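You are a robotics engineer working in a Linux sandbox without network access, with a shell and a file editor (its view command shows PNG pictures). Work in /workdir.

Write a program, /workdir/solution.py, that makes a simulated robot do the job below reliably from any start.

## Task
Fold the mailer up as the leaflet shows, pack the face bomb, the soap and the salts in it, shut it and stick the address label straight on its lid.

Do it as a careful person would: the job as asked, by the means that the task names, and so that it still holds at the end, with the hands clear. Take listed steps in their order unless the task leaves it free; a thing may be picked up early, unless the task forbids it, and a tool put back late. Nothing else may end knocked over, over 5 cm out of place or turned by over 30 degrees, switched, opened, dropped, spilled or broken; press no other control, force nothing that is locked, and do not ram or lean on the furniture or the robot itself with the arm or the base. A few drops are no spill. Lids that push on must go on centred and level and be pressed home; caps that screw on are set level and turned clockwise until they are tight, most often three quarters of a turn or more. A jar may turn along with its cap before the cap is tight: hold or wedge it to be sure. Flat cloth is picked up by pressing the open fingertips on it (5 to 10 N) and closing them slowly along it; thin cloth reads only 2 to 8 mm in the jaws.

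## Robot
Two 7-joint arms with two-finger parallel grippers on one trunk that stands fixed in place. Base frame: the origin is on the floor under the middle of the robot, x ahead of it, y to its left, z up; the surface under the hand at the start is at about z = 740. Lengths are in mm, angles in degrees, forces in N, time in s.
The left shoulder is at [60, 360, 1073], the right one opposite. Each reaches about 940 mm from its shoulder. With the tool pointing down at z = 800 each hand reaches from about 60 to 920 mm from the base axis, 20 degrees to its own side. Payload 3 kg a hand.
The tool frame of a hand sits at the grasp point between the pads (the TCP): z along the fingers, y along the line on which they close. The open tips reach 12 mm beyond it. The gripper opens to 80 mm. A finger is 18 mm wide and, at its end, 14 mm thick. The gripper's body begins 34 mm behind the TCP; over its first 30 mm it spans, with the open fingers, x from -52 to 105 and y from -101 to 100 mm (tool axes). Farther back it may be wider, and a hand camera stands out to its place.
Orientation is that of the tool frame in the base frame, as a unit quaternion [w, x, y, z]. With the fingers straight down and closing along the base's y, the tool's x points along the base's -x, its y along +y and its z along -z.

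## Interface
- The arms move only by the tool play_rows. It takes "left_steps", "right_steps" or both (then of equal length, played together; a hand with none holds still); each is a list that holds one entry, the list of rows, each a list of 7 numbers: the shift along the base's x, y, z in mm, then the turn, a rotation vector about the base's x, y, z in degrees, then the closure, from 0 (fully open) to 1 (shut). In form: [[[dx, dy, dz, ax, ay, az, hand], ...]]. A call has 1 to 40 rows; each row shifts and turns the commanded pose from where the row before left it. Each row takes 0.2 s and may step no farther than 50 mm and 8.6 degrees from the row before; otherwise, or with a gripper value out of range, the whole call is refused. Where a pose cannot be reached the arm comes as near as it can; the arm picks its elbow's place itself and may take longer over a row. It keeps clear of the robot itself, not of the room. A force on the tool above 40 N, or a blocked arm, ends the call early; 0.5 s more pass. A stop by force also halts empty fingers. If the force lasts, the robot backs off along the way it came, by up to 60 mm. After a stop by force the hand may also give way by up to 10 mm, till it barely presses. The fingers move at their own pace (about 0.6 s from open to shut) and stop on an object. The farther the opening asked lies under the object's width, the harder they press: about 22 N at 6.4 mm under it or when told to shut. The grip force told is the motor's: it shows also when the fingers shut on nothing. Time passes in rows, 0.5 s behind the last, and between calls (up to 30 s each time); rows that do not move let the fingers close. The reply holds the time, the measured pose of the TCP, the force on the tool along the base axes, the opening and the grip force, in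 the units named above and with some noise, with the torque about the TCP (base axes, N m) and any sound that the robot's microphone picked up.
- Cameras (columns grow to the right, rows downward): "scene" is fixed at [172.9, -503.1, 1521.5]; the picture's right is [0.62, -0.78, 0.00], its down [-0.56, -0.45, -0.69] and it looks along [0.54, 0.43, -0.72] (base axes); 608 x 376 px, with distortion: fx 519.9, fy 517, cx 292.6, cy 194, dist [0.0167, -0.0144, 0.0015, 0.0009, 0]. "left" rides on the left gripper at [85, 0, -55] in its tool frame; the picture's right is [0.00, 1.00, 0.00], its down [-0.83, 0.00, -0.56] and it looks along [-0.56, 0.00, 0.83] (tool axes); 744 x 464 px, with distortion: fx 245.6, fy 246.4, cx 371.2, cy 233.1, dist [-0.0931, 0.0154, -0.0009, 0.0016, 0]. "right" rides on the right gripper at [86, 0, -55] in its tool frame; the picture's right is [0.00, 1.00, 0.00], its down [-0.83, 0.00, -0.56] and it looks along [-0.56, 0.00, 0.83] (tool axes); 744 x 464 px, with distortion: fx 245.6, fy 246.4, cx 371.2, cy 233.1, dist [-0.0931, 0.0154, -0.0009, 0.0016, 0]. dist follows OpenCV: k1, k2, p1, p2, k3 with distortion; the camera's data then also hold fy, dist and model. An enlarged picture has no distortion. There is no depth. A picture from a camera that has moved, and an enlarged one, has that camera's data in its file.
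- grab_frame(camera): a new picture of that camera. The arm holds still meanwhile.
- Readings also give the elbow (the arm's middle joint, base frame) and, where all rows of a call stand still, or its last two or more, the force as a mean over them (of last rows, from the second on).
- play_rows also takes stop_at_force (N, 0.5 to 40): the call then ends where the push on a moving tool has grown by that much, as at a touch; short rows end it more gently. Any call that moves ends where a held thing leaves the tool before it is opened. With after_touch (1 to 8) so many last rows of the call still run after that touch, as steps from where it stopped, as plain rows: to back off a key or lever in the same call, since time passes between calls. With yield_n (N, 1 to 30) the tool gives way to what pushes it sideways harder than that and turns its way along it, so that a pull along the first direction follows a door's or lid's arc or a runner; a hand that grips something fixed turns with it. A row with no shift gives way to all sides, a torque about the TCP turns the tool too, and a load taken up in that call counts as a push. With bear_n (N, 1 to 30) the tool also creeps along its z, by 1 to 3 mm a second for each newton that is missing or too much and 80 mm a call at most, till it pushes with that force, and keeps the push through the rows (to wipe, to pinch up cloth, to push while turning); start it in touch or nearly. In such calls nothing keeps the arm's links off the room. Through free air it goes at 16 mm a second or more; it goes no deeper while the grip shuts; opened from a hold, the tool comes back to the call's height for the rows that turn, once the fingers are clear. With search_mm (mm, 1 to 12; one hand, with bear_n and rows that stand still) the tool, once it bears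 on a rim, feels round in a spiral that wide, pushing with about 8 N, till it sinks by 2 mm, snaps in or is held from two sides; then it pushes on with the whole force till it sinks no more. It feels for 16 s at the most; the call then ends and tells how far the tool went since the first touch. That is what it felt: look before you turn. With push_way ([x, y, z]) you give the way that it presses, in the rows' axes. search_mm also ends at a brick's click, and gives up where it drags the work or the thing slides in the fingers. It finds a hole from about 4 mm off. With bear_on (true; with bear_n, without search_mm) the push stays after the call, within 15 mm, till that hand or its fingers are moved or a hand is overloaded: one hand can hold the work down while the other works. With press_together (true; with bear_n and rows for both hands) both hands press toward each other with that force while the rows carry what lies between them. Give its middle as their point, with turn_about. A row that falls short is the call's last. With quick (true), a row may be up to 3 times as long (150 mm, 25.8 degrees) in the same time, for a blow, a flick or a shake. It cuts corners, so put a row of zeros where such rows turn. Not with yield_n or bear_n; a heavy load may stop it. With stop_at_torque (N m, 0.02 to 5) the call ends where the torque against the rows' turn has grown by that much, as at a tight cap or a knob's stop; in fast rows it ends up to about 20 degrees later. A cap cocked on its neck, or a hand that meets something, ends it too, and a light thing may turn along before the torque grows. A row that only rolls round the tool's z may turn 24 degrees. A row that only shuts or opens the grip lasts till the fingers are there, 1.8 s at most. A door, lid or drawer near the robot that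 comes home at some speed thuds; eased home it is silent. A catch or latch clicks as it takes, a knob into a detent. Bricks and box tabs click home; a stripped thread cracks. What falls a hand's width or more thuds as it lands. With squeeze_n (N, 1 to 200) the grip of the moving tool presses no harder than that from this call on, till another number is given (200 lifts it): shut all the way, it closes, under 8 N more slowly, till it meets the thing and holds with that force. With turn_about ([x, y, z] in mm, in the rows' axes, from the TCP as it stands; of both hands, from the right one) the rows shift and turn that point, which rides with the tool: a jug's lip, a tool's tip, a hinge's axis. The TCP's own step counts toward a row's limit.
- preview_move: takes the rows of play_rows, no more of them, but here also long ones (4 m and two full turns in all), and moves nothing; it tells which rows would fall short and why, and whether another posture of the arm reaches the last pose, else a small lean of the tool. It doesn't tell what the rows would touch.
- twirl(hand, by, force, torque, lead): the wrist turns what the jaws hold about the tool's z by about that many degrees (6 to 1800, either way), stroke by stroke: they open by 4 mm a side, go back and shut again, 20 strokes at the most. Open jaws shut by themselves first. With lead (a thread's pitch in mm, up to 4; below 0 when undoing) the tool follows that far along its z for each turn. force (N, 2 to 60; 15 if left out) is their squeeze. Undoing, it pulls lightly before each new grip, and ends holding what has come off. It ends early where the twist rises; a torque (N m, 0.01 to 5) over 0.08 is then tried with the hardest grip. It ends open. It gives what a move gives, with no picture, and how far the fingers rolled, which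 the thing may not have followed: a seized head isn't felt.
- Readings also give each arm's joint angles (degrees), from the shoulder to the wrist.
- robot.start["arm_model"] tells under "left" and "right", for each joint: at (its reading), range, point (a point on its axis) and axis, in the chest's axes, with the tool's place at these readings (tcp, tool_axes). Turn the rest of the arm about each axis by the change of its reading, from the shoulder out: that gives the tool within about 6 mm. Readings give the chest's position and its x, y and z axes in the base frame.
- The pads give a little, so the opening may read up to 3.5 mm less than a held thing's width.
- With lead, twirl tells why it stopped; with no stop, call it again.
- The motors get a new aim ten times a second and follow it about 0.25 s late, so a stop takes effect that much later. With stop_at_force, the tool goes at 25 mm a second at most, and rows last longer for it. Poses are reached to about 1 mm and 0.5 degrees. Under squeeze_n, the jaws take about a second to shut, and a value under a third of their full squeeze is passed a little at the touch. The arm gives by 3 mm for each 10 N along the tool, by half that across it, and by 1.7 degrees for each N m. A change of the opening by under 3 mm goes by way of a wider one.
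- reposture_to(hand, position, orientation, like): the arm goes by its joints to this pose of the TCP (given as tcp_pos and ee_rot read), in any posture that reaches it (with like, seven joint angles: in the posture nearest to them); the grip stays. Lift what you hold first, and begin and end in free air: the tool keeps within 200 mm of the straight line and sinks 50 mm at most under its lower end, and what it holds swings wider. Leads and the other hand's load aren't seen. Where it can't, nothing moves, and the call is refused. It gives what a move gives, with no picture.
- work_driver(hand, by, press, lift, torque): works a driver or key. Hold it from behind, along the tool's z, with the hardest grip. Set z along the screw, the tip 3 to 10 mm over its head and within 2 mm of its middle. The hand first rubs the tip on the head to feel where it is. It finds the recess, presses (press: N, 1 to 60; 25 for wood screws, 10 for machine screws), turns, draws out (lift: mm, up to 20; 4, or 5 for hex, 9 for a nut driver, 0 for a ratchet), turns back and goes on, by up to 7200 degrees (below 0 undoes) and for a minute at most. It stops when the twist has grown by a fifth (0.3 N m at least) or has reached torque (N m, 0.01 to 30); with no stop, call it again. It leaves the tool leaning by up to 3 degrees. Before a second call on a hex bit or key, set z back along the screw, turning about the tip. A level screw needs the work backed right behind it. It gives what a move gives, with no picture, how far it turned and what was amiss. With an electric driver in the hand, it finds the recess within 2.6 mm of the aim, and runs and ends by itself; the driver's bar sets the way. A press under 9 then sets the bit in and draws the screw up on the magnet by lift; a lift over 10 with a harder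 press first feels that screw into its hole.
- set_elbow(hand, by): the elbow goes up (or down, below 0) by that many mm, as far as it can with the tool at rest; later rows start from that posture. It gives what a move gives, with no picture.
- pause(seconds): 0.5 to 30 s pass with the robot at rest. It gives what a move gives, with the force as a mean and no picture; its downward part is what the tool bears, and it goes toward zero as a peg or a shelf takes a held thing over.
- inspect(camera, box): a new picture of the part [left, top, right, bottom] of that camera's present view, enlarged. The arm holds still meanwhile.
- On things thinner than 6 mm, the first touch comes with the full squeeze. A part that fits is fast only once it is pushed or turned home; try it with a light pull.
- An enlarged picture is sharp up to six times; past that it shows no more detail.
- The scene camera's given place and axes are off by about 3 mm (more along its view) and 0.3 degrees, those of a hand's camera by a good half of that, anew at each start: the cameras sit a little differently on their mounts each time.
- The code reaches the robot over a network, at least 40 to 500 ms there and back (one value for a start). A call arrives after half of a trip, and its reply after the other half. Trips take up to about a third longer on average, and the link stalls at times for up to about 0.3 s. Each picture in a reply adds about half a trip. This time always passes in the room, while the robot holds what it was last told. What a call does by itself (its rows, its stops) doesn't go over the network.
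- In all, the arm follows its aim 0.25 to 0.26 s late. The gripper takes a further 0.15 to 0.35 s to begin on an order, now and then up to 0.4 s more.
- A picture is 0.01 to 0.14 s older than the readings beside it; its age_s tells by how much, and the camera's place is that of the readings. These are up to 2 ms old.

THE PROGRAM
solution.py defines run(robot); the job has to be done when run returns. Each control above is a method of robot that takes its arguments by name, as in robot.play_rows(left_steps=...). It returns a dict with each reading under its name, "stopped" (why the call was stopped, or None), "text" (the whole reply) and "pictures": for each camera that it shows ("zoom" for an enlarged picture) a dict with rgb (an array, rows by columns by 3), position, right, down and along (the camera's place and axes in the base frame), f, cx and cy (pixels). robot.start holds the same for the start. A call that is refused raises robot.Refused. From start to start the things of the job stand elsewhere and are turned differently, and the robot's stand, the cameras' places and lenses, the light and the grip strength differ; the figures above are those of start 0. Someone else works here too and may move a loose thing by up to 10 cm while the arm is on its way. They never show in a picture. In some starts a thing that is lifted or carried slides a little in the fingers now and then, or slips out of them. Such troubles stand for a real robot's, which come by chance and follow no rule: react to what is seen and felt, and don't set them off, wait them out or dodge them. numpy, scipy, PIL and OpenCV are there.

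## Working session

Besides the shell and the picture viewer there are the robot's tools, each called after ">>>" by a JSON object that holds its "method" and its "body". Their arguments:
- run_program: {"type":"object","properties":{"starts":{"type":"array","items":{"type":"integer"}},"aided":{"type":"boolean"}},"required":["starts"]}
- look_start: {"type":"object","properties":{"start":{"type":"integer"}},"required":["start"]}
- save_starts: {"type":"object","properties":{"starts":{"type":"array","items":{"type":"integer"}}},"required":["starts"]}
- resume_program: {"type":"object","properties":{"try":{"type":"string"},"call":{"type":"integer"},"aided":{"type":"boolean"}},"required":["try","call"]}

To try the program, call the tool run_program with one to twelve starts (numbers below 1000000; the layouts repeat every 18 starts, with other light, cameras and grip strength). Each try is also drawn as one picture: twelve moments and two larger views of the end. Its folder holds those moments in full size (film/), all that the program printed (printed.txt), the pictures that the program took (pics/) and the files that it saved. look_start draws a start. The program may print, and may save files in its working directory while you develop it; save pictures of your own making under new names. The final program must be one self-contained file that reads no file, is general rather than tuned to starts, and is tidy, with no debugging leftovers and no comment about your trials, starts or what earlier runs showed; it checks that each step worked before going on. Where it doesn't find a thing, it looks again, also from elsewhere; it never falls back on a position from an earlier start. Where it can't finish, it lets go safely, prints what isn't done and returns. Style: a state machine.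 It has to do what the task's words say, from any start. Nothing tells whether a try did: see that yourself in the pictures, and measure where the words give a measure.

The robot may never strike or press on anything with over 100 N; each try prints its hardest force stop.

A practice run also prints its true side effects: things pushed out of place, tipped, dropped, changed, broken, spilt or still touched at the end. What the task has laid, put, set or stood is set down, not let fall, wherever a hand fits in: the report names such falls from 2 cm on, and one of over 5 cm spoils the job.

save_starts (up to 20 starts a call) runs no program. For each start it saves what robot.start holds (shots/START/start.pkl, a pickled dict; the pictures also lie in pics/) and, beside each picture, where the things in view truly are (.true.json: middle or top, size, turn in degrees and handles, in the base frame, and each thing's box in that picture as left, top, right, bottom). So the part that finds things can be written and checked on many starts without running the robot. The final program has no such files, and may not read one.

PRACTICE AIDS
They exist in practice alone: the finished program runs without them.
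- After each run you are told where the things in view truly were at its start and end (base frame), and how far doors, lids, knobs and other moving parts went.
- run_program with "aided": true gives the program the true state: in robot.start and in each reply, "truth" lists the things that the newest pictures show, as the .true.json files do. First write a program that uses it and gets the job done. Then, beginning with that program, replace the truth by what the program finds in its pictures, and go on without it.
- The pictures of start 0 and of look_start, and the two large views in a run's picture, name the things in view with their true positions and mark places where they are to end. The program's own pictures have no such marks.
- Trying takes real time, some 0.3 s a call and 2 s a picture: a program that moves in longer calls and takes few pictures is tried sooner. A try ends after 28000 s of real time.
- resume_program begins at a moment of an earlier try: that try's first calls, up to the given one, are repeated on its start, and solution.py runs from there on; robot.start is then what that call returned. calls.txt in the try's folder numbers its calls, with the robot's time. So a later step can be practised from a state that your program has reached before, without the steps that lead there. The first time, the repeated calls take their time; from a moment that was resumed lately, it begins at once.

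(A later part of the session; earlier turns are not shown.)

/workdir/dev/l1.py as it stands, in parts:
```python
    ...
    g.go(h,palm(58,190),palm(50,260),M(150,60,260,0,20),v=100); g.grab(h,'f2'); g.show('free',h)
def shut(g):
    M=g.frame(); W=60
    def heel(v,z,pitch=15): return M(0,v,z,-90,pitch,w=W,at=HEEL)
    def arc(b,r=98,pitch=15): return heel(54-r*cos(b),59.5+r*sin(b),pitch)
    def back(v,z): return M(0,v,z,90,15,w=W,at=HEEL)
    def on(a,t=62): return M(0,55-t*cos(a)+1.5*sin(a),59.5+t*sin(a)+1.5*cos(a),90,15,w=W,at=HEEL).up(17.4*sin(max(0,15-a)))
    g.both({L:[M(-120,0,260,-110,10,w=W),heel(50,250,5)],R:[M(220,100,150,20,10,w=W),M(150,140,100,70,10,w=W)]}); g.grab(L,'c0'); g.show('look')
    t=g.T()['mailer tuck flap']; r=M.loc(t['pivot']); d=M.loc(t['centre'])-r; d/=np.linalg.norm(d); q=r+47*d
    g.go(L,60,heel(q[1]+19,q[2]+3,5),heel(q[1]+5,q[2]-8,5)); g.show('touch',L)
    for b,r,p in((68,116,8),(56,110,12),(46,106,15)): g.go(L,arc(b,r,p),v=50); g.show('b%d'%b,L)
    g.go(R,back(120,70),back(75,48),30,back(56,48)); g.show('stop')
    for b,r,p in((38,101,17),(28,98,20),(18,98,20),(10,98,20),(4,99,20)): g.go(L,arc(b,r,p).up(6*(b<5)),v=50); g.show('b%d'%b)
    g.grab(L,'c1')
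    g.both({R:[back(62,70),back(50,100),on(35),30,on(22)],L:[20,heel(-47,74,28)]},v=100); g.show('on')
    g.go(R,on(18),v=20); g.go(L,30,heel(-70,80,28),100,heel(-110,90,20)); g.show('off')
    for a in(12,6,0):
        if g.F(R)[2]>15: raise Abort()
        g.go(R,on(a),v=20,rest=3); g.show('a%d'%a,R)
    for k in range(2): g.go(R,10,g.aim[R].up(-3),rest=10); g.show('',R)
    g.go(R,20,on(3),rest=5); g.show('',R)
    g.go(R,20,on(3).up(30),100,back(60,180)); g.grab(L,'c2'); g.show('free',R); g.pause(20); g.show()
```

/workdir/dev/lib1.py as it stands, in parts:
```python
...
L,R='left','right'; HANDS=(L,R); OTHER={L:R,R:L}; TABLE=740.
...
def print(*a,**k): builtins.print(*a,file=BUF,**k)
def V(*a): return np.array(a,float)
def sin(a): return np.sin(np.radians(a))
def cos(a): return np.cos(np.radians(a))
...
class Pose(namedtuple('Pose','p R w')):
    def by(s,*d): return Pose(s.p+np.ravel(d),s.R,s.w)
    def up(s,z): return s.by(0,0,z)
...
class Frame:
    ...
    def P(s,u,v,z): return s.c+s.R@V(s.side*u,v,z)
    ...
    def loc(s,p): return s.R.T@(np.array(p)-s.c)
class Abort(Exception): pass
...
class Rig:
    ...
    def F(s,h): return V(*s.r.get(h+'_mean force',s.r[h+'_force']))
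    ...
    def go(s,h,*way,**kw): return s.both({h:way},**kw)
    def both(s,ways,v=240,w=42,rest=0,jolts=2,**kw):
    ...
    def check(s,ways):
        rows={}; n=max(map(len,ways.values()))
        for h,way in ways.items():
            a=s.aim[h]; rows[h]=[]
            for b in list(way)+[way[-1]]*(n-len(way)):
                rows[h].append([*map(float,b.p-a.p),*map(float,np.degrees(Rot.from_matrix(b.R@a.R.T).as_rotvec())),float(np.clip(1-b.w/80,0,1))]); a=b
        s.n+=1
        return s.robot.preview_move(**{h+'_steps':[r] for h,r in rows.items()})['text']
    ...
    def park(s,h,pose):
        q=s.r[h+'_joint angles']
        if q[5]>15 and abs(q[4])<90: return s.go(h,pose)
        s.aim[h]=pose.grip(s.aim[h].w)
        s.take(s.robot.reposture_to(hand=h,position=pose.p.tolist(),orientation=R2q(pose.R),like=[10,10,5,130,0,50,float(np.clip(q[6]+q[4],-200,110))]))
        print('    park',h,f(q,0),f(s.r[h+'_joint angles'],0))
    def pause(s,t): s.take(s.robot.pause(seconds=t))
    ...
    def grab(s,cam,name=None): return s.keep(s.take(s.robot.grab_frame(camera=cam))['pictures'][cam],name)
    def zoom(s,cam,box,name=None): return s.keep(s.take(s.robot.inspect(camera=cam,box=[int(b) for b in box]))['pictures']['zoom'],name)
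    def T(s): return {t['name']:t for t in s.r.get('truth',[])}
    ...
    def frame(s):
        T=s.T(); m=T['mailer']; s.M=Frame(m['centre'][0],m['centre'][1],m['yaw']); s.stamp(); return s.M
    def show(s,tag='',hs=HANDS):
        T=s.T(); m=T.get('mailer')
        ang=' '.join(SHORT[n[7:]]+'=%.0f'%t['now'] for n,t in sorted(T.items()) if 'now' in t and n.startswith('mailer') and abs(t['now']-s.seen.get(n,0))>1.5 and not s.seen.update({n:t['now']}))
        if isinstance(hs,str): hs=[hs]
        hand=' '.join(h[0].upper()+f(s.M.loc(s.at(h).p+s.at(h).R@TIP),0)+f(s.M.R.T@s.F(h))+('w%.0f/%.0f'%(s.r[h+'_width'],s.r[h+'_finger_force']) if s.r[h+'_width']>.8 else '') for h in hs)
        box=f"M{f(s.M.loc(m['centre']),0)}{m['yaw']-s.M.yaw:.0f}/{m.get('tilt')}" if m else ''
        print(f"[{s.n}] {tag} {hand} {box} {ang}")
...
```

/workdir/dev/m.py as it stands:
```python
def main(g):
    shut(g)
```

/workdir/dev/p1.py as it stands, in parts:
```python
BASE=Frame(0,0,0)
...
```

>>> {"method": "resume_program", "body": {"try": "053_start17", "call": 187, "aided": true}}

```text
start 17: the program ran to its end; ended at 507 s after 7 calls; force stops 0; side effects: order box flap is still touched; picture: runs/056_start17/film.png
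truly, at the start (base frame, mm): mailer middle [548.0, -18.0, 741.0], turned -97.0 degrees; face bomb middle [472.0, 265.0, 756.0], turned -139.0 degrees; mailer inside top [552.0, -18.0, 743.0], turned -97.0 degrees; soap middle [556.0, 278.0, 754.0], turned -81.0 degrees; salts middle [640.0, 292.0, 755.0], turned -81.0 degrees; address label middle [600.0, -459.0, 815.0], turned -70.0 degrees; mailer right wall top middle [530.0, -177.0, 741.0], turned to 0.0 degrees (shut 90.0, open 0.0); mailer right inner wall middle [526.0, -208.0, 741.0], turned to 0.0 degrees (shut 90.0, open 0.0); mailer right outer wall middle [533.0, -144.0, 741.0], turned to -0.0 degrees (shut 90.0, open 0.0); mailer right front ear middle [453.0, -126.0, 741.0], turned to -0.0 degrees (shut 90.0, open 0.0); mailer right back ear middle [616.0, -145.0, 741.0], turned to 0.0 degrees (shut 90.0, open 0.0); mailer right lid wing middle [700.0, -144.0, 741.0], turned to 0.0 degrees (shut 90.0, open 0.0); mailer front wall middle [466.0, -8.0, 741.0], turned to 0.0 degrees (shut 90.0, open 0.0); mailer back wall middle [631.0, -27.0, 741.0], turned to -0.0 degrees (shut 90.0, open 0.0); order pan middle [556.0, 278.0, 745.0], turned -81.0 degrees; mailer lid middle [712.0, -37.0, 741.0], turned to -0.0 degrees (shut 90.0, open 0.0)
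truly, at the end (base frame, mm): mailer middle [561.0, -21.0, 741.0], turned -92.0 degrees; face bomb middle [574.0, 25.0, 755.0], turned -148.0 degrees; mailer inside top [565.0, -21.0, 743.0], turned -92.0 degrees; soap middle [576.0, -67.0, 753.0], turned -94.0 degrees; salts middle [560.0, -18.0, 754.0], turned -92.0 degrees; address label middle [600.0, -459.0, 815.0], turned -70.0 degrees; mailer tuck flap middle [532.0, -20.0, 876.0], turned to 75.8 degrees (shut 90.0, open 0.0); mailer back wall middle [615.0, -24.0, 771.0], turned to 88.5 degrees (shut 90.0, open 0.0); mailer lid middle [586.0, -22.0, 843.0], turned to 36.4 degrees (shut 90.0, open 0.0); mailer left lid wing middle [572.0, 65.0, 831.0], turned to 91.1 degrees (shut 90.0, open 0.0); mailer right lid wing middle [565.0, -108.0, 831.0], turned to 92.2 degrees (shut 90.0, open 0.0); mailer front wall middle [505.0, -19.0, 770.0], turned to 86.5 degrees (shut 90.0, open 0.0); mailer left inner wall middle [565.0, 70.0, 771.0], turned to 90.5 degrees (shut 90.0, open 0.0); mailer left wall top middle [565.0, 74.0, 800.0], turned to 88.8 degrees (shut 90.0, open 0.0); mailer right inner wall middle [557.0, -112.0, 772.0], turned to 99.9 degrees (shut 90.0, open 0.0); mailer right wall top middle [556.0, -116.0, 800.0], turned to 79.3 degrees (shut 90.0, open 0.0)
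truly, parts that move: mailer right wall top turns from 90 (shut) to 0 (open) degrees: 0 at the start, 0 to 79.3 on the way, 79.3 at the end; mailer right inner wall turns from 90 (shut) to 0 (open) degrees: 0 at the start, 0 to 99.9 on the way, 99.9 at the end; mailer right outer wall turns from 90 (shut) to 0 (open) degrees: -0 at the start, -0 to 89.6 on the way, 89.6 at the end; mailer right front ear turns from 90 (shut) to 0 (open) degrees: -0 at the start, -0 to 89.4 on the way, 89.4 at the end; mailer right back ear turns from 90 (shut) to 0 (open) degrees: 0 at the start, 0 to 89.5 on the way, 89.5 at the end; mailer right lid wing turns from 90 (shut) to 0 (open) degrees: 0 at the start, 0 to 92.2 on the way, 92.2 at the end; mailer front wall turns from 90 (shut) to 0 (open) degrees: 0 at the start, 0 to 86.5 on the way, 86.5 at the end; mailer back wall turns from 90 (shut) to 0 (open) degrees: -0 at the start, -0 to 88.5 on the way, 88.5 at the end
```

```bash
cd /workdir; ./last 3 1 c0 c1 c2
```

```text
/workdir/runs/056_start17
[189] look L(-1,41,252)(0.8,0.9,-0.4)w60/0 R(150,139,99)(0.2,0.2,-0.6)w60/0 M(0,0,1)0/0 B=84 wgL=91 lid=-3 beR=89 feR=89 iR=100 wgR=92 oR=90 tR=79 flap=48
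[190] touch L(-0,45,190)(-0.2,0.8,0.6)w60/0 M(0,0,1)0/0 tL=89 lid=3 flap=56
[191] b68 L(-1,2,167)(1.1,-0.2,2.3)w60/0 M(0,0,1)0/0 B=86 F=86 lid=18 flap=71
[192] b56 L(-0,-16,151)(-1.5,-0.4,1.7)w60/0 M(0,0,1)0/0 B=88 lid=24 flap=79
[193] b46 L(1,-30,136)(-0.1,-1.4,3.9)w61/0 M(1,1,1)0/0 feL=89 lid=34 flap=84
   > 194 right hand out of reach, approached as far as the arm can: row 8 (row 8: the arm would meet the other arm; short by 5.0 mm and 0.0 degrees)
[194] ABORT L(0,-30,135)(0.4,-1.2,2.1)w60/0 R(-1,78,46)(-0.1,-0.0,-0.6)w60/0 M(1,8,1)0/0 beL=90 iL=90 lid=36 flap=76ls: cannot access 'c1.png': No such file or directory
ls: cannot access 'c2.png': No such file or directory
```

```bash
cd /workdir/dev; python3 - <<'E'
s=open('l1.py').read()
s=s.replace("def back(v,z): return M(0,v,z,90,15,w=W,at=HEEL)","def back(v,z): return M(0,v,z,90,30,w=W,at=HEEL)")
s=s.replace("90,15,w=W,at=HEEL).up(17.4*sin(max(0,15-a)))","90,30,w=W,at=HEEL).up(17.4*sin(max(0,30-a)))")
s=s.replace("for b,r,p in((68,116,8),(56,110,12),(46,106,15)):","for b,r,p in((68,116,12),):")
s=s.replace("for b,r,p in((38,101,17),","for b,r,p in((56,108,15),(46,102,18),(38,99,20),")
s=s.replace("(28,98,20),(18,98,20),(10,98,20),(4,99,20)","(28,97,22),(18,97,24),(10,97,26),(4,98,28)").replace("heel(-47,74,28)","heel(-47,72,32)")
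open('l1.py','w').write(s)
E
./mk lib1.py f1.py p1.py l1.py m.py @53:187
```

```text
053_start17 187 495.6
```

>>> {"method": "resume_program", "body": {"try": "053_start17", "call": 187, "aided": true}}

```text
start 17: the program ran to its end; ended at 505 s after 5 calls; force stops 0; side effects: order box flap is still touched; picture: runs/057_start17/film.png
truly, at the start (base frame, mm): mailer middle [548.0, -18.0, 741.0], turned -97.0 degrees; face bomb middle [472.0, 265.0, 756.0], turned -139.0 degrees; mailer inside top [552.0, -18.0, 743.0], turned -97.0 degrees; soap middle [556.0, 278.0, 754.0], turned -81.0 degrees; salts middle [640.0, 292.0, 755.0], turned -81.0 degrees; address label middle [600.0, -459.0, 815.0], turned -70.0 degrees; mailer right wall top middle [530.0, -177.0, 741.0], turned to 0.0 degrees (shut 90.0, open 0.0); mailer right inner wall middle [526.0, -208.0, 741.0], turned to 0.0 degrees (shut 90.0, open 0.0); mailer right outer wall middle [533.0, -144.0, 741.0], turned to -0.0 degrees (shut 90.0, open 0.0); mailer right front ear middle [453.0, -126.0, 741.0], turned to -0.0 degrees (shut 90.0, open 0.0); mailer right back ear middle [616.0, -145.0, 741.0], turned to 0.0 degrees (shut 90.0, open 0.0); mailer right lid wing middle [700.0, -144.0, 741.0], turned to 0.0 degrees (shut 90.0, open 0.0); mailer front wall middle [466.0, -8.0, 741.0], turned to 0.0 degrees (shut 90.0, open 0.0); mailer back wall middle [631.0, -27.0, 741.0], turned to -0.0 degrees (shut 90.0, open 0.0); order pan middle [556.0, 278.0, 745.0], turned -81.0 degrees; mailer lid middle [712.0, -37.0, 741.0], turned to -0.0 degrees (shut 90.0, open 0.0)
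truly, at the end (base frame, mm): mailer middle [553.0, -20.0, 741.0], turned -92.0 degrees; face bomb middle [567.0, 25.0, 755.0], turned -148.0 degrees; mailer inside top [557.0, -21.0, 743.0], turned -92.0 degrees; soap middle [569.0, -66.0, 753.0], turned -94.0 degrees; salts middle [552.0, -17.0, 754.0], turned -92.0 degrees; address label middle [600.0, -459.0, 815.0], turned -70.0 degrees; mailer tuck flap middle [564.0, -21.0, 902.0], turned to 76.2 degrees (shut 90.0, open 0.0); mailer lid middle [600.0, -22.0, 851.0], turned to 16.3 degrees (shut 90.0, open 0.0); mailer back wall middle [609.0, -23.0, 771.0], turned to 85.7 degrees (shut 90.0, open 0.0); mailer left lid wing middle [583.0, 65.0, 847.0], turned to 91.1 degrees (shut 90.0, open 0.0); mailer right lid wing middle [576.0, -108.0, 847.0], turned to 92.2 degrees (shut 90.0, open 0.0); mailer left wall top middle [557.0, 75.0, 800.0], turned to 88.8 degrees (shut 90.0, open 0.0); mailer right wall top middle [549.0, -116.0, 800.0], turned to 79.3 degrees (shut 90.0, open 0.0); mailer front wall middle [497.0, -18.0, 770.0], turned to 86.5 degrees (shut 90.0, open 0.0); mailer right inner wall middle [549.0, -112.0, 772.0], turned to 99.9 degrees (shut 90.0, open 0.0); mailer right outer wall middle [549.0, -119.0, 771.0], turned to 89.6 degrees (shut 90.0, open 0.0)
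truly, parts that move: mailer right wall top turns from 90 (shut) to 0 (open) degrees: 0 at the start, 0 to 79.3 on the way, 79.3 at the end; mailer right inner wall turns from 90 (shut) to 0 (open) degrees: 0 at the start, 0 to 99.9 on the way, 99.9 at the end; mailer right outer wall turns from 90 (shut) to 0 (open) degrees: -0 at the start, -0 to 89.6 on the way, 89.6 at the end; mailer right front ear turns from 90 (shut) to 0 (open) degrees: -0 at the start, -0 to 89.4 on the way, 89.4 at the end; mailer right back ear turns from 90 (shut) to 0 (open) degrees: 0 at the start, 0 to 89.4 on the way, 89.4 at the end; mailer right lid wing turns from 90 (shut) to 0 (open) degrees: 0 at the start, 0 to 92.2 on the way, 92.2 at the end; mailer front wall turns from 90 (shut) to 0 (open) degrees: 0 at the start, 0 to 86.5 on the way, 86.5 at the end; mailer back wall turns from 90 (shut) to 0 (open) degrees: -0 at the start, -0 to 85.7 on the way, 85.7 at the end
```

```bash
cd /workdir; ./last 3 1 c0 c1 c2
```

```text
/workdir/runs/057_start17
[189] look L(-1,41,252)(1.0,0.9,-0.3)w60/0 R(150,139,100)(0.4,0.6,-0.5)w60/0 M(0,0,1)0/0 B=84 wgL=91 lid=-3 beR=89 feR=89 iR=100 wgR=92 oR=90 tR=79 flap=48
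[190] touch L(-0,45,190)(-0.1,0.7,0.8)w60/0 M(0,0,1)0/0 tL=89 lid=1 flap=59
[191] b68 L(-1,3,167)(0.7,0.2,1.8)w60/0 M(0,0,1)0/0 F=86 lid=18 flap=74
   > 192 right hand out of reach, approached as far as the arm can: row 4 (row 4: the arm is stretched; short by 4.0 mm and 1.0 degrees)
[192] ABORT L(-1,2,166)(-0.3,-0.2,2.7)w60/0 R(5,127,70)(0.4,0.0,0.7)w60/0 M(0,0,1)0/0 B=86 beL=89 lid=16 flap=76ls: cannot access 'c1.png': No such file or directory
ls: cannot access 'c2.png': No such file or directory
```

```bash
cd /workdir/dev; python3 - <<'E'
s=open('l1.py').read()
s=s.replace("back(120,70),back(75,48)","back(80,55).by(M.R@V(90,0,0)),back(75,48)")
open('l1.py','w').write(s)
E
./mk lib1.py f1.py p1.py l1.py m.py @53:187
```

```text
053_start17 187 495.6
```

>>> {"method": "resume_program", "body": {"try": "053_start17", "call": 187, "aided": true}}

```text
start 17: the program ran to its end; ended at 505 s after 5 calls; force stops 0; side effects: order box flap is still touched; picture: runs/058_start17/film.png
truly, at the start (base frame, mm): mailer middle [548.0, -18.0, 741.0], turned -97.0 degrees; face bomb middle [472.0, 265.0, 756.0], turned -139.0 degrees; mailer inside top [552.0, -18.0, 743.0], turned -97.0 degrees; soap middle [556.0, 278.0, 754.0], turned -81.0 degrees; salts middle [640.0, 292.0, 755.0], turned -81.0 degrees; address label middle [600.0, -459.0, 815.0], turned -70.0 degrees; mailer right wall top middle [530.0, -177.0, 741.0], turned to 0.0 degrees (shut 90.0, open 0.0); mailer right inner wall middle [526.0, -208.0, 741.0], turned to 0.0 degrees (shut 90.0, open 0.0); mailer right outer wall middle [533.0, -144.0, 741.0], turned to -0.0 degrees (shut 90.0, open 0.0); mailer right front ear middle [453.0, -126.0, 741.0], turned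 to -0.0 degrees (shut 90.0, open 0.0); mailer right back ear middle [616.0, -145.0, 741.0], turned to 0.0 degrees (shut 90.0, open 0.0); mailer right lid wing middle [700.0, -144.0, 741.0], turned to 0.0 degrees (shut 90.0, open 0.0); mailer front wall middle [466.0, -8.0, 741.0], turned to 0.0 degrees (shut 90.0, open 0.0); mailer back wall middle [631.0, -27.0, 741.0], turned to -0.0 degrees (shut 90.0, open 0.0); order pan middle [556.0, 278.0, 745.0], turned -81.0 degrees; mailer lid middle [712.0, -37.0, 741.0], turned to -0.0 degrees (shut 90.0, open 0.0)
truly, at the end (base frame, mm): mailer middle [553.0, -20.0, 741.0], turned -92.0 degrees; face bomb middle [567.0, 25.0, 755.0], turned -148.0 degrees; mailer inside top [557.0, -20.0, 743.0], turned -92.0 degrees; soap middle [569.0, -66.0, 753.0], turned -94.0 degrees; salts middle [552.0, -17.0, 754.0], turned -92.0 degrees; address label middle [600.0, -459.0, 815.0], turned -70.0 degrees; mailer tuck flap middle [563.0, -20.0, 902.0], turned to 75.4 degrees (shut 90.0, open 0.0); mailer back wall middle [609.0, -22.0, 771.0], turned to 85.6 degrees (shut 90.0, open 0.0); mailer lid middle [600.0, -22.0, 851.0], turned to 17.1 degrees (shut 90.0, open 0.0); mailer left lid wing middle [582.0, 65.0, 846.0], turned to 91.1 degrees (shut 90.0, open 0.0); mailer right lid wing middle [575.0, -107.0, 846.0], turned to 92.2 degrees (shut 90.0, open 0.0); mailer right inner wall middle [549.0, -111.0, 772.0], turned to 99.9 degrees (shut 90.0, open 0.0); mailer right wall top middle [549.0, -115.0, 800.0], turned to 79.3 degrees (shut 90.0, open 0.0); mailer left inner wall middle [556.0, 71.0, 771.0], turned to 90.5 degrees (shut 90.0, open 0.0); mailer left wall top middle [557.0, 75.0, 800.0], turned to 88.8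 degrees (shut 90.0, open 0.0); mailer right outer wall middle [549.0, -118.0, 771.0], turned to 89.6 degrees (shut 90.0, open 0.0)
truly, parts that move: mailer right wall top turns from 90 (shut) to 0 (open) degrees: 0 at the start, 0 to 79.3 on the way, 79.3 at the end; mailer right inner wall turns from 90 (shut) to 0 (open) degrees: 0 at the start, 0 to 99.9 on the way, 99.9 at the end; mailer right outer wall turns from 90 (shut) to 0 (open) degrees: -0 at the start, -0 to 89.6 on the way, 89.6 at the end; mailer right front ear turns from 90 (shut) to 0 (open) degrees: -0 at the start, -0 to 89.4 on the way, 89.4 at the end; mailer right back ear turns from 90 (shut) to 0 (open) degrees: 0 at the start, 0 to 89.4 on the way, 89.4 at the end; mailer right lid wing turns from 90 (shut) to 0 (open) degrees: 0 at the start, 0 to 92.2 on the way, 92.2 at the end; mailer front wall turns from 90 (shut) to 0 (open) degrees: 0 at the start, 0 to 86.5 on the way, 86.5 at the end; mailer back wall turns from 90 (shut) to 0 (open) degrees: -0 at the start, -0 to 85.6 on the way, 85.6 at the end
```

```bash
cd /workdir; ./last 3 1 c0 c1 c2
```

```text
/workdir/runs/058_start17
[189] look L(-1,41,252)(1.0,0.9,-0.3)w60/0 R(150,139,100)(0.4,0.6,-0.5)w60/0 M(0,0,1)0/0 B=84 wgL=91 lid=-3 beR=89 feR=89 iR=100 wgR=92 oR=90 tR=79 flap=48
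[190] touch L(-0,45,191)(-0.3,0.5,1.5)w60/0 M(0,0,1)0/0 tL=89 lid=1 flap=58
[191] b68 L(-1,2,166)(1.5,0.2,1.4)w60/0 M(0,0,1)0/0 F=86 lid=18 flap=74
   > 192 right hand out of reach, approached as far as the arm can: row 7 (row 7: the arm would meet the other arm; short by 4.0 mm and 0.0 degrees)
[192] ABORT L(-1,2,166)(-0.9,-0.0,2.9)w60/0 R(3,81,44)(0.8,-0.3,0.0)w60/0 M(0,0,1)0/0 B=86 beL=89 iL=90ls: cannot access 'c1.png': No such file or directory
ls: cannot access 'c2.png': No such file or directory
```

```bash
cd /workdir/dev; python3 - <<'E'
s=open('l1.py').read()
s=s.replace("M=g.frame(); W=60\n    def heel(v,z,pitch=15): return M(0,v,z","M=g.frame(); W=76\n    def heel(v,z,pitch=15): return M(-20,v,z")
s=s.replace("def back(v,z): return M(0,v,z,90,30","def back(v,z): return M(40,v,z,90,30").replace("def on(a,t=62): return M(0,","def on(a,t=62): return M(28,")
s=s.replace("by(M.R@V(90,0,0))","by(M.R@V(70,0,0))")
s=s.replace("    t=g.T()['mailer tuck flap']","""    for b,r,p in((68,116,12),(56,108,15),(46,102,18),(28,97,22),(4,98,28)): print(b,g.check({L:[arc(b,r,p)],R:[back(70,48)]})[:150])
    t=g.T()['mailer tuck flap']""")
open('l1.py','w').write(s)
E
./mk lib1.py f1.py p1.py l1.py m.py @53:187
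```

```text
053_start17 187 495.6
```

>>> {"method": "resume_program", "body": {"try": "053_start17", "call": 187, "aided": true}}

```text
start 17: the program ran to its end; ended at 557 s after 32 calls; force stops 1, the hardest at 40 N; side effects: none; picture: runs/059_start17/film.png
truly, at the start (base frame, mm): mailer middle [548.0, -18.0, 741.0], turned -97.0 degrees; face bomb middle [472.0, 265.0, 756.0], turned -139.0 degrees; mailer inside top [552.0, -18.0, 743.0], turned -97.0 degrees; soap middle [556.0, 278.0, 754.0], turned -81.0 degrees; salts middle [640.0, 292.0, 755.0], turned -81.0 degrees; address label middle [600.0, -459.0, 815.0], turned -70.0 degrees; mailer right wall top middle [530.0, -177.0, 741.0], turned to 0.0 degrees (shut 90.0, open 0.0); mailer right inner wall middle [526.0, -208.0, 741.0], turned to 0.0 degrees (shut 90.0, open 0.0); mailer right outer wall middle [533.0, -144.0, 741.0], turned to -0.0 degrees (shut 90.0, open 0.0); mailer right front ear middle [453.0, -126.0, 741.0], turned to -0.0 degrees (shut 90.0, open 0.0); mailer right back ear middle [616.0, -145.0, 741.0], turned to 0.0 degrees (shut 90.0, open 0.0); mailer right lid wing middle [700.0, -144.0, 741.0], turned to 0.0 degrees (shut 90.0, open 0.0); mailer front wall middle [466.0, -8.0, 741.0], turned to 0.0 degrees (shut 90.0, open 0.0); mailer back wall middle [631.0, -27.0, 741.0], turned to -0.0 degrees (shut 90.0, open 0.0); order pan middle [556.0, 278.0, 745.0], turned -81.0 degrees; mailer lid middle [712.0, -37.0, 741.0], turned to -0.0 degrees (shut 90.0, open 0.0)
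truly, at the end (base frame, mm): mailer middle [520.0, -13.0, 741.0], turned -92.0 degrees; face bomb middle [534.0, 34.0, 755.0], turned -147.0 degrees; mailer inside top [524.0, -13.0, 743.0], turned -92.0 degrees; soap middle [537.0, -59.0, 753.0], turned -93.0 degrees; salts middle [519.0, -9.0, 754.0], turned -91.0 degrees; address label middle [600.0, -459.0, 815.0], turned -70.0 degrees; mailer tuck flap middle [482.0, -11.0, 881.0], turned to 50.2 degrees (shut 90.0, open 0.0); mailer front wall middle [464.0, -11.0, 770.0], turned to 86.1 degrees (shut 90.0, open 0.0); mailer lid middle [541.0, -13.0, 840.0], turned to 40.1 degrees (shut 90.0, open 0.0); mailer left lid wing middle [527.0, 74.0, 827.0], turned to 91.1 degrees (shut 90.0, open 0.0); mailer left wall top middle [523.0, 82.0, 800.0], turned to 88.8 degrees (shut 90.0, open 0.0); mailer left inner wall middle [523.0, 79.0, 771.0], turned to 90.5 degrees (shut 90.0, open 0.0); mailer right lid wing middle [521.0, -99.0, 827.0], turned to 92.1 degrees (shut 90.0, open 0.0); mailer left outer wall middle [523.0, 86.0, 771.0], turned to 89.5 degrees (shut 90.0, open 0.0); mailer right wall top middle [517.0, -108.0, 800.0], turned to 79.2 degrees (shut 90.0, open 0.0); mailer right inner wall middle [517.0, -104.0, 772.0], turned to 100.0 degrees (shut 90.0, open 0.0)
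truly, parts that move: mailer right wall top turns from 90 (shut) to 0 (open) degrees: 0 at the start, 0 to 79.3 on the way, 79.2 at the end; mailer right inner wall turns from 90 (shut) to 0 (open) degrees: 0 at the start, 0 to 100 on the way, 100 at the end; mailer right outer wall turns from 90 (shut) to 0 (open) degrees: -0 at the start, -0 to 89.6 on the way, 89.6 at the end; mailer right front ear turns from 90 (shut) to 0 (open) degrees: -0 at the start, -0 to 89.5 on the way, 89.5 at the end; mailer right back ear turns from 90 (shut) to 0 (open) degrees: 0 at the start, 0 to 89.5 on the way, 89.5 at the end; mailer right lid wing turns from 90 (shut) to 0 (open) degrees: 0 at the start, 0 to 92.2 on the way, 92.1 at the end; mailer front wall turns from 90 (shut) to 0 (open) degrees: 0 at the start, 0 to 86.5 on the way, 86.1 at the end; mailer back wall turns from 90 (shut) to 0 (open) degrees: -0 at the start, -0 to 89.3 on the way, 89.2 at the end
```

```bash
cd /workdir; ./last 3 1 c0 c1 c2
```

```text
/workdir/runs/059_start17
[189] look L(-20,41,252)(1.4,1.0,-0.2)w76/0 R(151,139,100)(0.4,0.6,-0.4)w76/0 M(0,0,1)0/0 B=84 wgL=91 lid=-3 beR=89 feR=89 iR=100 wgR=92 oR=90 tR=79 flap=48
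68 left hand would fall short: row 1 (row 1: the arm would meet the other arm; short by 60.0 mm and 5.0 degrees; another posture of the arm reaches the l
56 every row is in reach
46 every row is in reach
28 every row is in reach
4 every row is in reach
[195] touch L(-20,45,191)(-0.0,0.8,1.6)w76/0 M(0,0,1)0/0 tL=89 lid=3 flap=56
[196] b68 L(-21,2,167)(0.1,-0.8,2.1)w76/0 M(0,0,1)0/0 B=86 F=86 iL=90 lid=18 flap=72
[197] stop L(-21,2,167)(-0.5,0.2,2.2)w76/0 R(40,64,44)(0.1,0.9,0.1)w76/0 M(0,-2,1)0/0 lid=16 flap=75
[198] b56 L(-20,-15,149)(-2.4,-0.4,5.4)w76/0 R(39,64,44)(0.1,0.0,-0.5)w76/0 M(1,-2,1)0/0 B=88 lid=25 flap=83
[199] b46 L(-20,-26,133)(0.3,-2.9,6.0)w76/0 R(39,64,44)(-0.1,1.0,0.1)w76/0 M(1,-1,1)0/0 lid=34 flap=96
[200] b38 L(-20,-33,121)(-1.1,-4.1,6.3)w76/0 R(40,65,44)(-0.3,0.5,-0.5)w76/0 M(2,-1,1)0/0 lid=41 flap=102
[201] b28 L(-20,-41,104)(-1.1,-3.4,4.9)w76/0 R(39,65,44)(0.3,1.6,-0.2)w76/0 M(2,0,1)0/0 lid=51 flap=108
[202] b18 L(-20,-48,88)(1.0,-1.9,1.7)w76/0 R(39,65,44)(-0.4,2.6,0.4)w76/0 M(2,0,1)0/0 
[203] b10 L(-21,-50,73)(-0.0,-2.5,1.9)w76/0 R(39,65,44)(-0.7,3.0,-1.2)w76/0 M(1,0,1)0/0 feL=89 lid=54 flap=111
[204] b4 L(-20,-51,70)(-0.2,-1.6,1.3)w76/0 R(39,64,44)(1.3,0.3,-0.4)w76/0 M(1,-1,1)0/0 lid=27 flap=82
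   STOP 206 row 2 (left hand): the force on the tool passed its limit at 40 N (th
[206] jolt L(-22,-55,63)(0.6,-1.1,0.8)w76/0 R(39,65,45)(-0.2,0.7,0.1)w76/0 M(0,0,1)-1/0 lid=30
[208] on L(-21,-57,67)(-4.5,-10.1,-4.4)w76/0 R(30,14,95)(5.4,12.8,25.1)w75/0 M(-6,-26,1)0/0 lid=33 flap=86
[210] off L(-20,-117,86)(0.1,-0.5,0.3)w76/0 R(29,4,82)(1.8,0.4,4.5)w76/0 M(-6,-26,1)0/0 B=89 lid=53 flap=48
[211] a12 R(28,2,77)(1.0,-0.0,6.0)w76/0 M(-6,-26,1)0/0 lid=60
[212] a6 R(28,2,76)(2.0,1.1,13.6)w76/0 M(-6,-26,1)0/0 
[213] a0 R(28,2,76)(4.3,-0.9,22.7)w76/0 M(-6,-26,2)0/1 lid=62 flap=45
[214]  R(28,4,75)(4.3,0.3,26.1)w76/0 M(-6,-26,4)0/3 lid=66 flap=40
[215]  R(28,5,74)(3.5,3.0,30.5)w76/0 M(-6,-26,5)0/4 lid=69 flap=35
[216]  R(28,2,76)(1.8,0.5,15.9)w76/0 M(-6,-26,2)0/0 lid=62 flap=45
[218] free R(40,68,176)(0.0,-0.3,-0.8)w76/0 M(-6,-33,1)0/0 oL=90 lid=40 flap=50
[219]  L(-20,-117,86)(-0.0,-0.0,-0.0)w76/0 R(39,68,176)(0.0,0.0,-0.0)w76/0 M(-6,-33,1)0/0 
```

```bash
cd /workdir/dev
python3 - <<'E'
s=open('l1.py').read()
i=s.index('def shut(g):')
s=s[:i]+'''def shut(g):
    M=g.frame(); W=60
    def heel(v,z,pitch=15): return M(-15,v,z,-90,pitch,w=76,at=HEEL)
    def arc(b,r=98,pitch=15): return heel(54-r*cos(b),59.5+r*sin(b),pitch)
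    def palm(a):
        roll=np.interp(a,[0,20,48,68],[0,2,18,33]); D=101-W/2-14; v=56.5
        for _ in range(5):
            z=59.5+(55.5-v+D*cos(roll)-46*sin(roll))*sin(a)/cos(a)+1.5/cos(a)-46*cos(roll)-D*sin(roll)
            v=56.5+np.clip(60-z,0,35)*max(0,sin(19-roll))
        return M(35,v,z,0,0,roll,W,(0,W/2+14,12.2))
    g.both({L:[M(-120,0,260,-110,10,w=W),heel(50,250,5)],R:[M(220,100,150,0,10,w=W),palm(68).by(M.R@V(130,15,20))]}); g.grab(L,'c0'); g.show('look')
    t=g.T()['mailer tuck flap']; r=M.loc(t['pivot']); d=M.loc(t['centre'])-r; d/=np.linalg.norm(d); q=r+47*d
    g.go(L,60,heel(q[1]+19,q[2]+3,5),heel(q[1]+5,q[2]-8,5),arc(68,116,12),arc(56,109,15)); g.show('touch',L)
    g.go(R,palm(68).by(M.R@V(0,15,0)),30,palm(68)); g.show('stop')
    for a,b,r,p in((58,46,103,18),(50,36,99,20),(42,27,97,22),(33,18,97,24),(25,10,98,26),(18,5,101,28)):
        g.both({L:[arc(b,r,p)],R:[palm(a)]},v=40,w=15); g.show('a%d'%a)
        if g.F(R)[2]>20: raise Abort()
    g.grab(L,'c1')
    g.go(L,30,heel(-70,80,28),100,heel(-110,90,20)); g.show('off')
    for a in(12,6,0):
        if g.F(R)[2]>15: raise Abort()
        g.go(R,palm(a),v=20,rest=3); g.show('a%d'%a,R)
    for k in range(2): g.go(R,10,g.aim[R].up(-3),rest=10); g.show('',R)
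    g.go(R,20,palm(3),rest=5); g.show('',R)
    g.go(R,20,palm(3).by(M.R@V(0,5,30)),100,M(60,80,160,0,w=W)); g.grab(L,'c2'); g.show('free',R); g.pause(20); g.show()
'''
open('l1.py','w').write(s)
E
./mk lib1.py f1.py p1.py l1.py m.py @53:187
```

```text
053_start17 187 495.6
```

>>> {"method": "resume_program", "body": {"try": "053_start17", "call": 187, "aided": true}}

```text
start 17: the program ran to its end; ended at 549 s after 21 calls; force stops 0; side effects: none; picture: runs/060_start17/film.png
truly, at the start (base frame, mm): mailer middle [548.0, -18.0, 741.0], turned -97.0 degrees; face bomb middle [472.0, 265.0, 756.0], turned -139.0 degrees; mailer inside top [552.0, -18.0, 743.0], turned -97.0 degrees; soap middle [556.0, 278.0, 754.0], turned -81.0 degrees; salts middle [640.0, 292.0, 755.0], turned -81.0 degrees; address label middle [600.0, -459.0, 815.0], turned -70.0 degrees; mailer right wall top middle [530.0, -177.0, 741.0], turned to 0.0 degrees (shut 90.0, open 0.0); mailer right inner wall middle [526.0, -208.0, 741.0], turned to 0.0 degrees (shut 90.0, open 0.0); mailer right outer wall middle [533.0, -144.0, 741.0], turned to -0.0 degrees (shut 90.0, open 0.0); mailer right front ear middle [453.0, -126.0, 741.0], turned to -0.0 degrees (shut 90.0, open 0.0); mailer right back ear middle [616.0, -145.0, 741.0], turned to 0.0 degrees (shut 90.0, open 0.0); mailer right lid wing middle [700.0, -144.0, 741.0], turned to 0.0 degrees (shut 90.0, open 0.0); mailer front wall middle [466.0, -8.0, 741.0], turned to 0.0 degrees (shut 90.0, open 0.0); mailer back wall middle [631.0, -27.0, 741.0], turned to -0.0 degrees (shut 90.0, open 0.0); order pan middle [556.0, 278.0, 745.0], turned -81.0 degrees; mailer lid middle [712.0, -37.0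, 741.0], turned to -0.0 degrees (shut 90.0, open 0.0)
truly, at the end (base frame, mm): mailer middle [554.0, -21.0, 741.0], turned -93.0 degrees; address label middle [600.0, -459.0, 815.0], turned -70.0 degrees; mailer tuck flap middle [502.0, -19.0, 776.0], turned to 91.1 degrees (shut 90.0, open 0.0); mailer front wall middle [497.0, -19.0, 770.0], turned to 84.6 degrees (shut 90.0, open 0.0); mailer lid middle [554.0, -21.0, 800.0], turned to 87.8 degrees (shut 90.0, open 0.0); mailer right wall top middle [550.0, -116.0, 800.0], turned to 79.0 degrees (shut 90.0, open 0.0); mailer left wall top middle [558.0, 74.0, 800.0], turned to 88.6 degrees (shut 90.0, open 0.0); mailer back wall middle [607.0, -24.0, 771.0], turned to 91.3 degrees (shut 90.0, open 0.0); mailer right lid wing middle [549.0, -107.0, 779.0], turned to 92.2 degrees (shut 90.0, open 0.0); mailer right front ear middle [517.0, -115.0, 771.0], turned to 89.5 degrees (shut 90.0, open 0.0); mailer left inner wall middle [558.0, 70.0, 771.0], turned to 90.6 degrees (shut 90.0, open 0.0); mailer left outer wall middle [559.0, 77.0, 771.0], turned to 89.5 degrees (shut 90.0, open 0.0); mailer right inner wall middle [550.0, -112.0, 772.0], turned to 100.2 degrees (shut 90.0, open 0.0); mailer right outer wall middle [550.0, -119.0, 771.0], turned to 89.6 degrees (shut 90.0, open 0.0); order pan middle [557.0, 253.0, 745.0], turned -83.0 degrees; label feeder middle [640.0, -445.0, 777.0], turned -70.0 degrees
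truly, parts that move: mailer right wall top turns from 90 (shut) to 0 (open) degrees: 0 at the start, 0 to 79.3 on the way, 79 at the end; mailer right inner wall turns from 90 (shut) to 0 (open) degrees: 0 at the start, 0 to 100.2 on the way, 100.2 at the end; mailer right outer wall turns from 90 (shut) to 0 (open) degrees: -0 at the start, -0 to 89.6 on the way, 89.6 at the end; mailer right front ear turns from 90 (shut) to 0 (open) degrees: -0 at the start, -0 to 89.5 on the way, 89.5 at the end; mailer right back ear turns from 90 (shut) to 0 (open) degrees: 0 at the start, 0 to 89.5 on the way, 89.5 at the end; mailer right lid wing turns from 90 (shut) to 0 (open) degrees: 0 at the start, 0 to 92.2 on the way, 92.2 at the end; mailer front wall turns from 90 (shut) to 0 (open) degrees: 0 at the start, 0 to 86.5 on the way, 84.6 at the end; mailer back wall turns from 90 (shut) to 0 (open) degrees: -0 at the start, -0 to 91.3 on the way, 91.3 at the end
```

```bash
cd /workdir; ./last 3 1 c0 c1 c2
```

```text
/workdir/runs/060_start17
[189] look L(-14,41,249)(1.3,0.3,-0.4)w76/0 R(165,107,44)(0.7,0.7,-0.3)w60/0 M(0,0,1)0/0 B=84 wgL=91 lid=-3 beR=89 feR=89 iR=100 wgR=92 oR=90 tR=79 flap=48
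[190] touch L(-15,-17,149)(-0.1,0.7,3.4)w76/0 M(0,0,1)0/0 F=86 tL=89 lid=25 flap=82
[191] stop L(-14,-17,149)(0.1,-1.6,3.8)w76/0 R(35,93,24)(0.0,2.5,2.3)w60/0 M(1,-1,1)0/0 B=89 lid=23
[192] a58 L(-15,-28,134)(-0.8,-1.1,5.0)w76/0 R(34,95,27)(-0.3,0.5,-1.2)w60/0 M(1,-1,1)-1/0 lid=31 flap=96
[193] a50 L(-14,-37,117)(-0.3,-3.4,5.1)w76/0 R(34,97,29)(-0.2,0.8,-0.5)w60/0 M(1,0,1)-1/0 lid=41 flap=104
[194] a42 L(-14,-42,101)(-0.4,-3.9,4.8)w76/0 R(35,101,28)(-0.2,1.7,1.2)w60/0 M(1,2,1)-1/0 feL=89 lid=50 flap=107
[195] a33 L(-15,-48,86)(-0.5,-3.3,2.6)w76/0 R(34,104,28)(-0.9,1.8,1.5)w60/0 M(1,4,1)0/0 iL=91 lid=54 flap=104
[196] a25 L(-14,-52,73)(0.4,-3.0,0.3)w77/0 R(34,107,29)(-1.4,3.8,4.0)w60/0 M(1,5,1)0/0 B=91 oL=90 lid=59
[197] a18 L(-15,-55,65)(0.1,-4.2,0.7)w76/0 R(34,109,29)(-0.3,0.7,7.1)w60/0 M(1,5,1)0/0 lid=63 flap=101
[199] off L(-17,-119,86)(0.6,1.0,0.6)w76/0 R(34,109,28)(0.1,1.1,6.1)w60/0 M(1,5,1)0/0 
[200] a12 R(35,111,27)(0.7,0.5,10.9)w60/0 M(1,5,1)0/0 lid=66 flap=99
[201] a6 R(34,112,25)(1.0,2.8,14.1)w60/0 M(1,5,1)0/0 F=85 lid=68
[202] a0 R(34,112,19)(-0.3,3.5,12.0)w60/0 M(1,3,1)0/0 lid=79 flap=97
[203]  R(34,112,16)(0.3,1.7,7.8)w60/0 M(1,3,1)0/0 lid=83 flap=94
[204]  R(34,112,14)(0.3,1.0,8.7)w60/0 M(1,3,1)0/0 lid=88 flap=91
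[205]  R(34,111,17)(0.2,0.0,0.1)w61/0 M(1,1,1)-1/0 
[207] free R(60,80,159)(0.6,0.8,-0.6)w61/0 M(1,1,1)-1/0 
[208]  L(-16,-118,85)(0.0,0.0,-0.0)w76/0 R(60,80,159)(0.0,0.0,0.0)w61/0 M(1,1,1)-1/0 
```

```bash
cd /workdir/dev
cat > a1.py <<'E'
def box_of(p,P,half):
    q=(np.array(P)-p['position']); d=q@p['along']; c=V(p['cx']+p['f']*(q@p['right'])/d,p['cy']+p['f']*(q@p['down'])/d); r=half*p['f']/d
    H,W=p['rgb'].shape[:2]; return [max(0,c[0]-r*1.6),max(0,c[1]-r),min(W,c[0]+r*1.6),min(H,c[1]+r)]
def peek(g,name,P,cams=('scene',R)):
    for c in cams: g.zoom(c,box_of(g.grab(c),P,60),name+c[0])
    t=g.T().get('address label'); print('   label',t and (t['centre'],t['yaw'],t['tilt'],t['foot_top_z']))
def take_label(g):
    g.go(L,g.M(-200,-60,160,-135,10,w=76)); g.park(L,g.M(-230,20,180,-160,5,w=76))
    g.go(R,BASE(560,-400,260,-90,w=36)); g.grab(R); t=g.T()['address label']; E=Frame(*t['centre'][:2],t['yaw'])
    def at(v,z,w=0,roll=-42): return E(0,v,z,0,0,roll,w)
    g.go(R,at(-60,150,36,-20),at(-60,85,36),40,at(-30,76,36)); g.show('at',R); print(g.r['right_joint angles']); peek(g,'a',E.P(0,-20,75))
    g.go(R,at(-30,76),squeeze_n=10); g.show('shut',R); peek(g,'b',E.P(0,-20,75))
    for v,z in((-29,82),(-26,90),(-22,98),(-18,108)): g.go(R,at(v,z),v=15,rest=2); g.show('up',R)
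    peek(g,'c',E.P(0,0,90))
    for v,z in((-14,118),(-5,135),(0,170)): g.go(R,at(v,z),v=15,rest=2); g.show('up',R)
    peek(g,'d',E.P(0,25,145))
E
echo 'def main(g):
    take_label(g)' > m.py
./mk lib1.py f1.py p1.py l1.py a1.py m.py @60:208
```

```text
060_start17 208 549.4
```

>>> {"method": "resume_program", "body": {"try": "060_start17", "call": 208, "aided": true}}

```text
start 17: the program ran to its end; ended at 579 s after 29 calls; force stops 0; side effects: order label is still touched; picture: runs/061_start17/film.png
truly, at the start (base frame, mm): mailer middle [548.0, -18.0, 741.0], turned -97.0 degrees; face bomb middle [472.0, 265.0, 756.0], turned -139.0 degrees; mailer inside top [552.0, -18.0, 743.0], turned -97.0 degrees; soap middle [556.0, 278.0, 754.0], turned -81.0 degrees; salts middle [640.0, 292.0, 755.0], turned -81.0 degrees; address label middle [600.0, -459.0, 815.0], turned -70.0 degrees; mailer right wall top middle [530.0, -177.0, 741.0], turned to 0.0 degrees (shut 90.0, open 0.0); mailer right inner wall middle [526.0, -208.0, 741.0], turned to 0.0 degrees (shut 90.0, open 0.0); mailer right outer wall middle [533.0, -144.0, 741.0], turned to -0.0 degrees (shut 90.0, open 0.0); mailer right front ear middle [453.0, -126.0, 741.0], turned to -0.0 degrees (shut 90.0, open 0.0); mailer right back ear middle [616.0, -145.0, 741.0], turned to 0.0 degrees (shut 90.0, open 0.0); mailer right lid wing middle [700.0, -144.0, 741.0], turned to 0.0 degrees (shut 90.0, open 0.0); mailer front wall middle [466.0, -8.0, 741.0], turned to 0.0 degrees (shut 90.0, open 0.0); mailer back wall middle [631.0, -27.0, 741.0], turned to -0.0 degrees (shut 90.0, open 0.0); order pan middle [556.0, 278.0, 745.0], turned -81.0 degrees; mailer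 lid middle [712.0, -37.0, 741.0], turned to -0.0 degrees (shut 90.0, open 0.0)
truly, at the end (base frame, mm): mailer middle [554.0, -21.0, 741.0], turned -93.0 degrees; face bomb middle [568.0, 24.0, 755.0], turned -148.0 degrees; mailer inside top [558.0, -21.0, 743.0], turned -93.0 degrees; soap middle [570.0, -68.0, 753.0], turned -94.0 degrees; salts middle [553.0, -18.0, 754.0], turned -92.0 degrees; address label middle [616.0, -454.0, 885.0], turned -70.0 degrees; label feeder middle [640.0, -445.0, 777.0], turned -71.0 degrees; mailer left wall top middle [558.0, 74.0, 800.0], turned to 88.6 degrees (shut 90.0, open 0.0); order pan middle [557.0, 253.0, 745.0], turned -83.0 degrees; mailer left outer wall middle [559.0, 77.0, 771.0], turned to 89.5 degrees (shut 90.0, open 0.0); mailer left lid wing middle [557.0, 65.0, 779.0], turned to 91.1 degrees (shut 90.0, open 0.0); mailer left front ear middle [525.0, 75.0, 771.0], turned to 89.4 degrees (shut 90.0, open 0.0); mailer lid middle [554.0, -21.0, 800.0], turned to 87.8 degrees (shut 90.0, open 0.0); mailer back wall middle [607.0, -24.0, 771.0], turned to 91.3 degrees (shut 90.0, open 0.0); mailer tuck flap middle [502.0, -19.0, 776.0], turned to 91.1 degrees (shut 90.0, open 0.0); mailer front wall middle [497.0, -19.0, 770.0], turned to 84.6 degrees (shut 90.0, open 0.0)
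truly, parts that move: mailer right wall top turns from 90 (shut) to 0 (open) degrees: 0 at the start, 0 to 79.3 on the way, 79 at the end; mailer right inner wall turns from 90 (shut) to 0 (open) degrees: 0 at the start, 0 to 100.2 on the way, 100.2 at the end; mailer right outer wall turns from 90 (shut) to 0 (open) degrees: -0 at the start, -0 to 89.6 on the way, 89.6 at the end; mailer right front ear turns from 90 (shut) to 0 (open) degrees: -0 at the start, -0 to 89.5 on the way, 89.5 at the end; mailer right back ear turns from 90 (shut) to 0 (open) degrees: 0 at the start, 0 to 89.5 on the way, 89.5 at the end; mailer right lid wing turns from 90 (shut) to 0 (open) degrees: 0 at the start, 0 to 92.2 on the way, 92.2 at the end; mailer front wall turns from 90 (shut) to 0 (open) degrees: 0 at the start, 0 to 86.5 on the way, 84.6 at the end; mailer back wall turns from 90 (shut) to 0 (open) degrees: -0 at the start, -0 to 91.3 on the way, 91.3 at the end
```

```bash
cd /workdir; cat last; ./last 4 .65 as bs cs ds ar br cr dr
```

```text
#!/bin/bash
# last [cols scale names...]: print the newest run's output and build a montage of its pictures
d=$(ls -d /workdir/runs/* | sort -V | tail -1); echo $d; grep -v '^\.\.\.\.' <(cat $d/out.txt $d/printed.txt 2>/dev/null) | cut -c1-260 | tail -${N:-80}
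if [ $# -gt 2 ]; then c=$1; s=$2; shift; shift; cd $d; python3 /workdir/mont.py /workdir/pics/m.png $c $s $(for n in "$@"; do ls $n.png; done); fi
/workdir/runs/061_start17
[213] at R(449,33,76)(0.2,-0.1,0.5)w37/0 M(1,1,1)-1/0 B=91 beL=90 feL=89 iL=91 wgL=91 oL=90 tL=89 lid=88
[-83.2, 54.1, 66.9, 146.5, 31.5, -24.9, -182.6]
   label ([600.0, -459.0, 815.0], -70.0, 0, [814.0, 816.0])
[218] shut R(449,32,78)(0.2,-0.6,2.4)w5/9 M(1,1,1)-1/0 F=85 flap=91
   label ([600.0, -459.0, 819.0], -70.0, 0, [815.0, 823.0])
[223] up R(448,34,84)(1.7,1.2,2.7)w3/8 M(1,1,1)-1/0 
[224] up R(446,37,90)(-0.2,-0.1,-0.3) M(1,1,1)-1/0 
[225] up R(445,40,98)(-0.1,0.3,0.2) M(1,1,1)-1/0 
[226] up R(444,44,108)(-0.1,0.1,-0.2) M(1,1,1)-1/0 
   label ([608.0, -456.0, 835.0], -70.0, 28, [815.0, 854.0])
[231] up R(442,48,117)(0.2,0.5,0.2) M(1,1,1)-1/0 
[232] up R(439,56,135)(0.2,-0.1,0.4) M(1,1,1)-1/0 
[233] up R(439,60,170)(-0.0,-0.1,-0.2) M(1,1,1)-1/0 
   label ([616.0, -454.0, 885.0], -70.0, 52, [854.0, 916.0])
```

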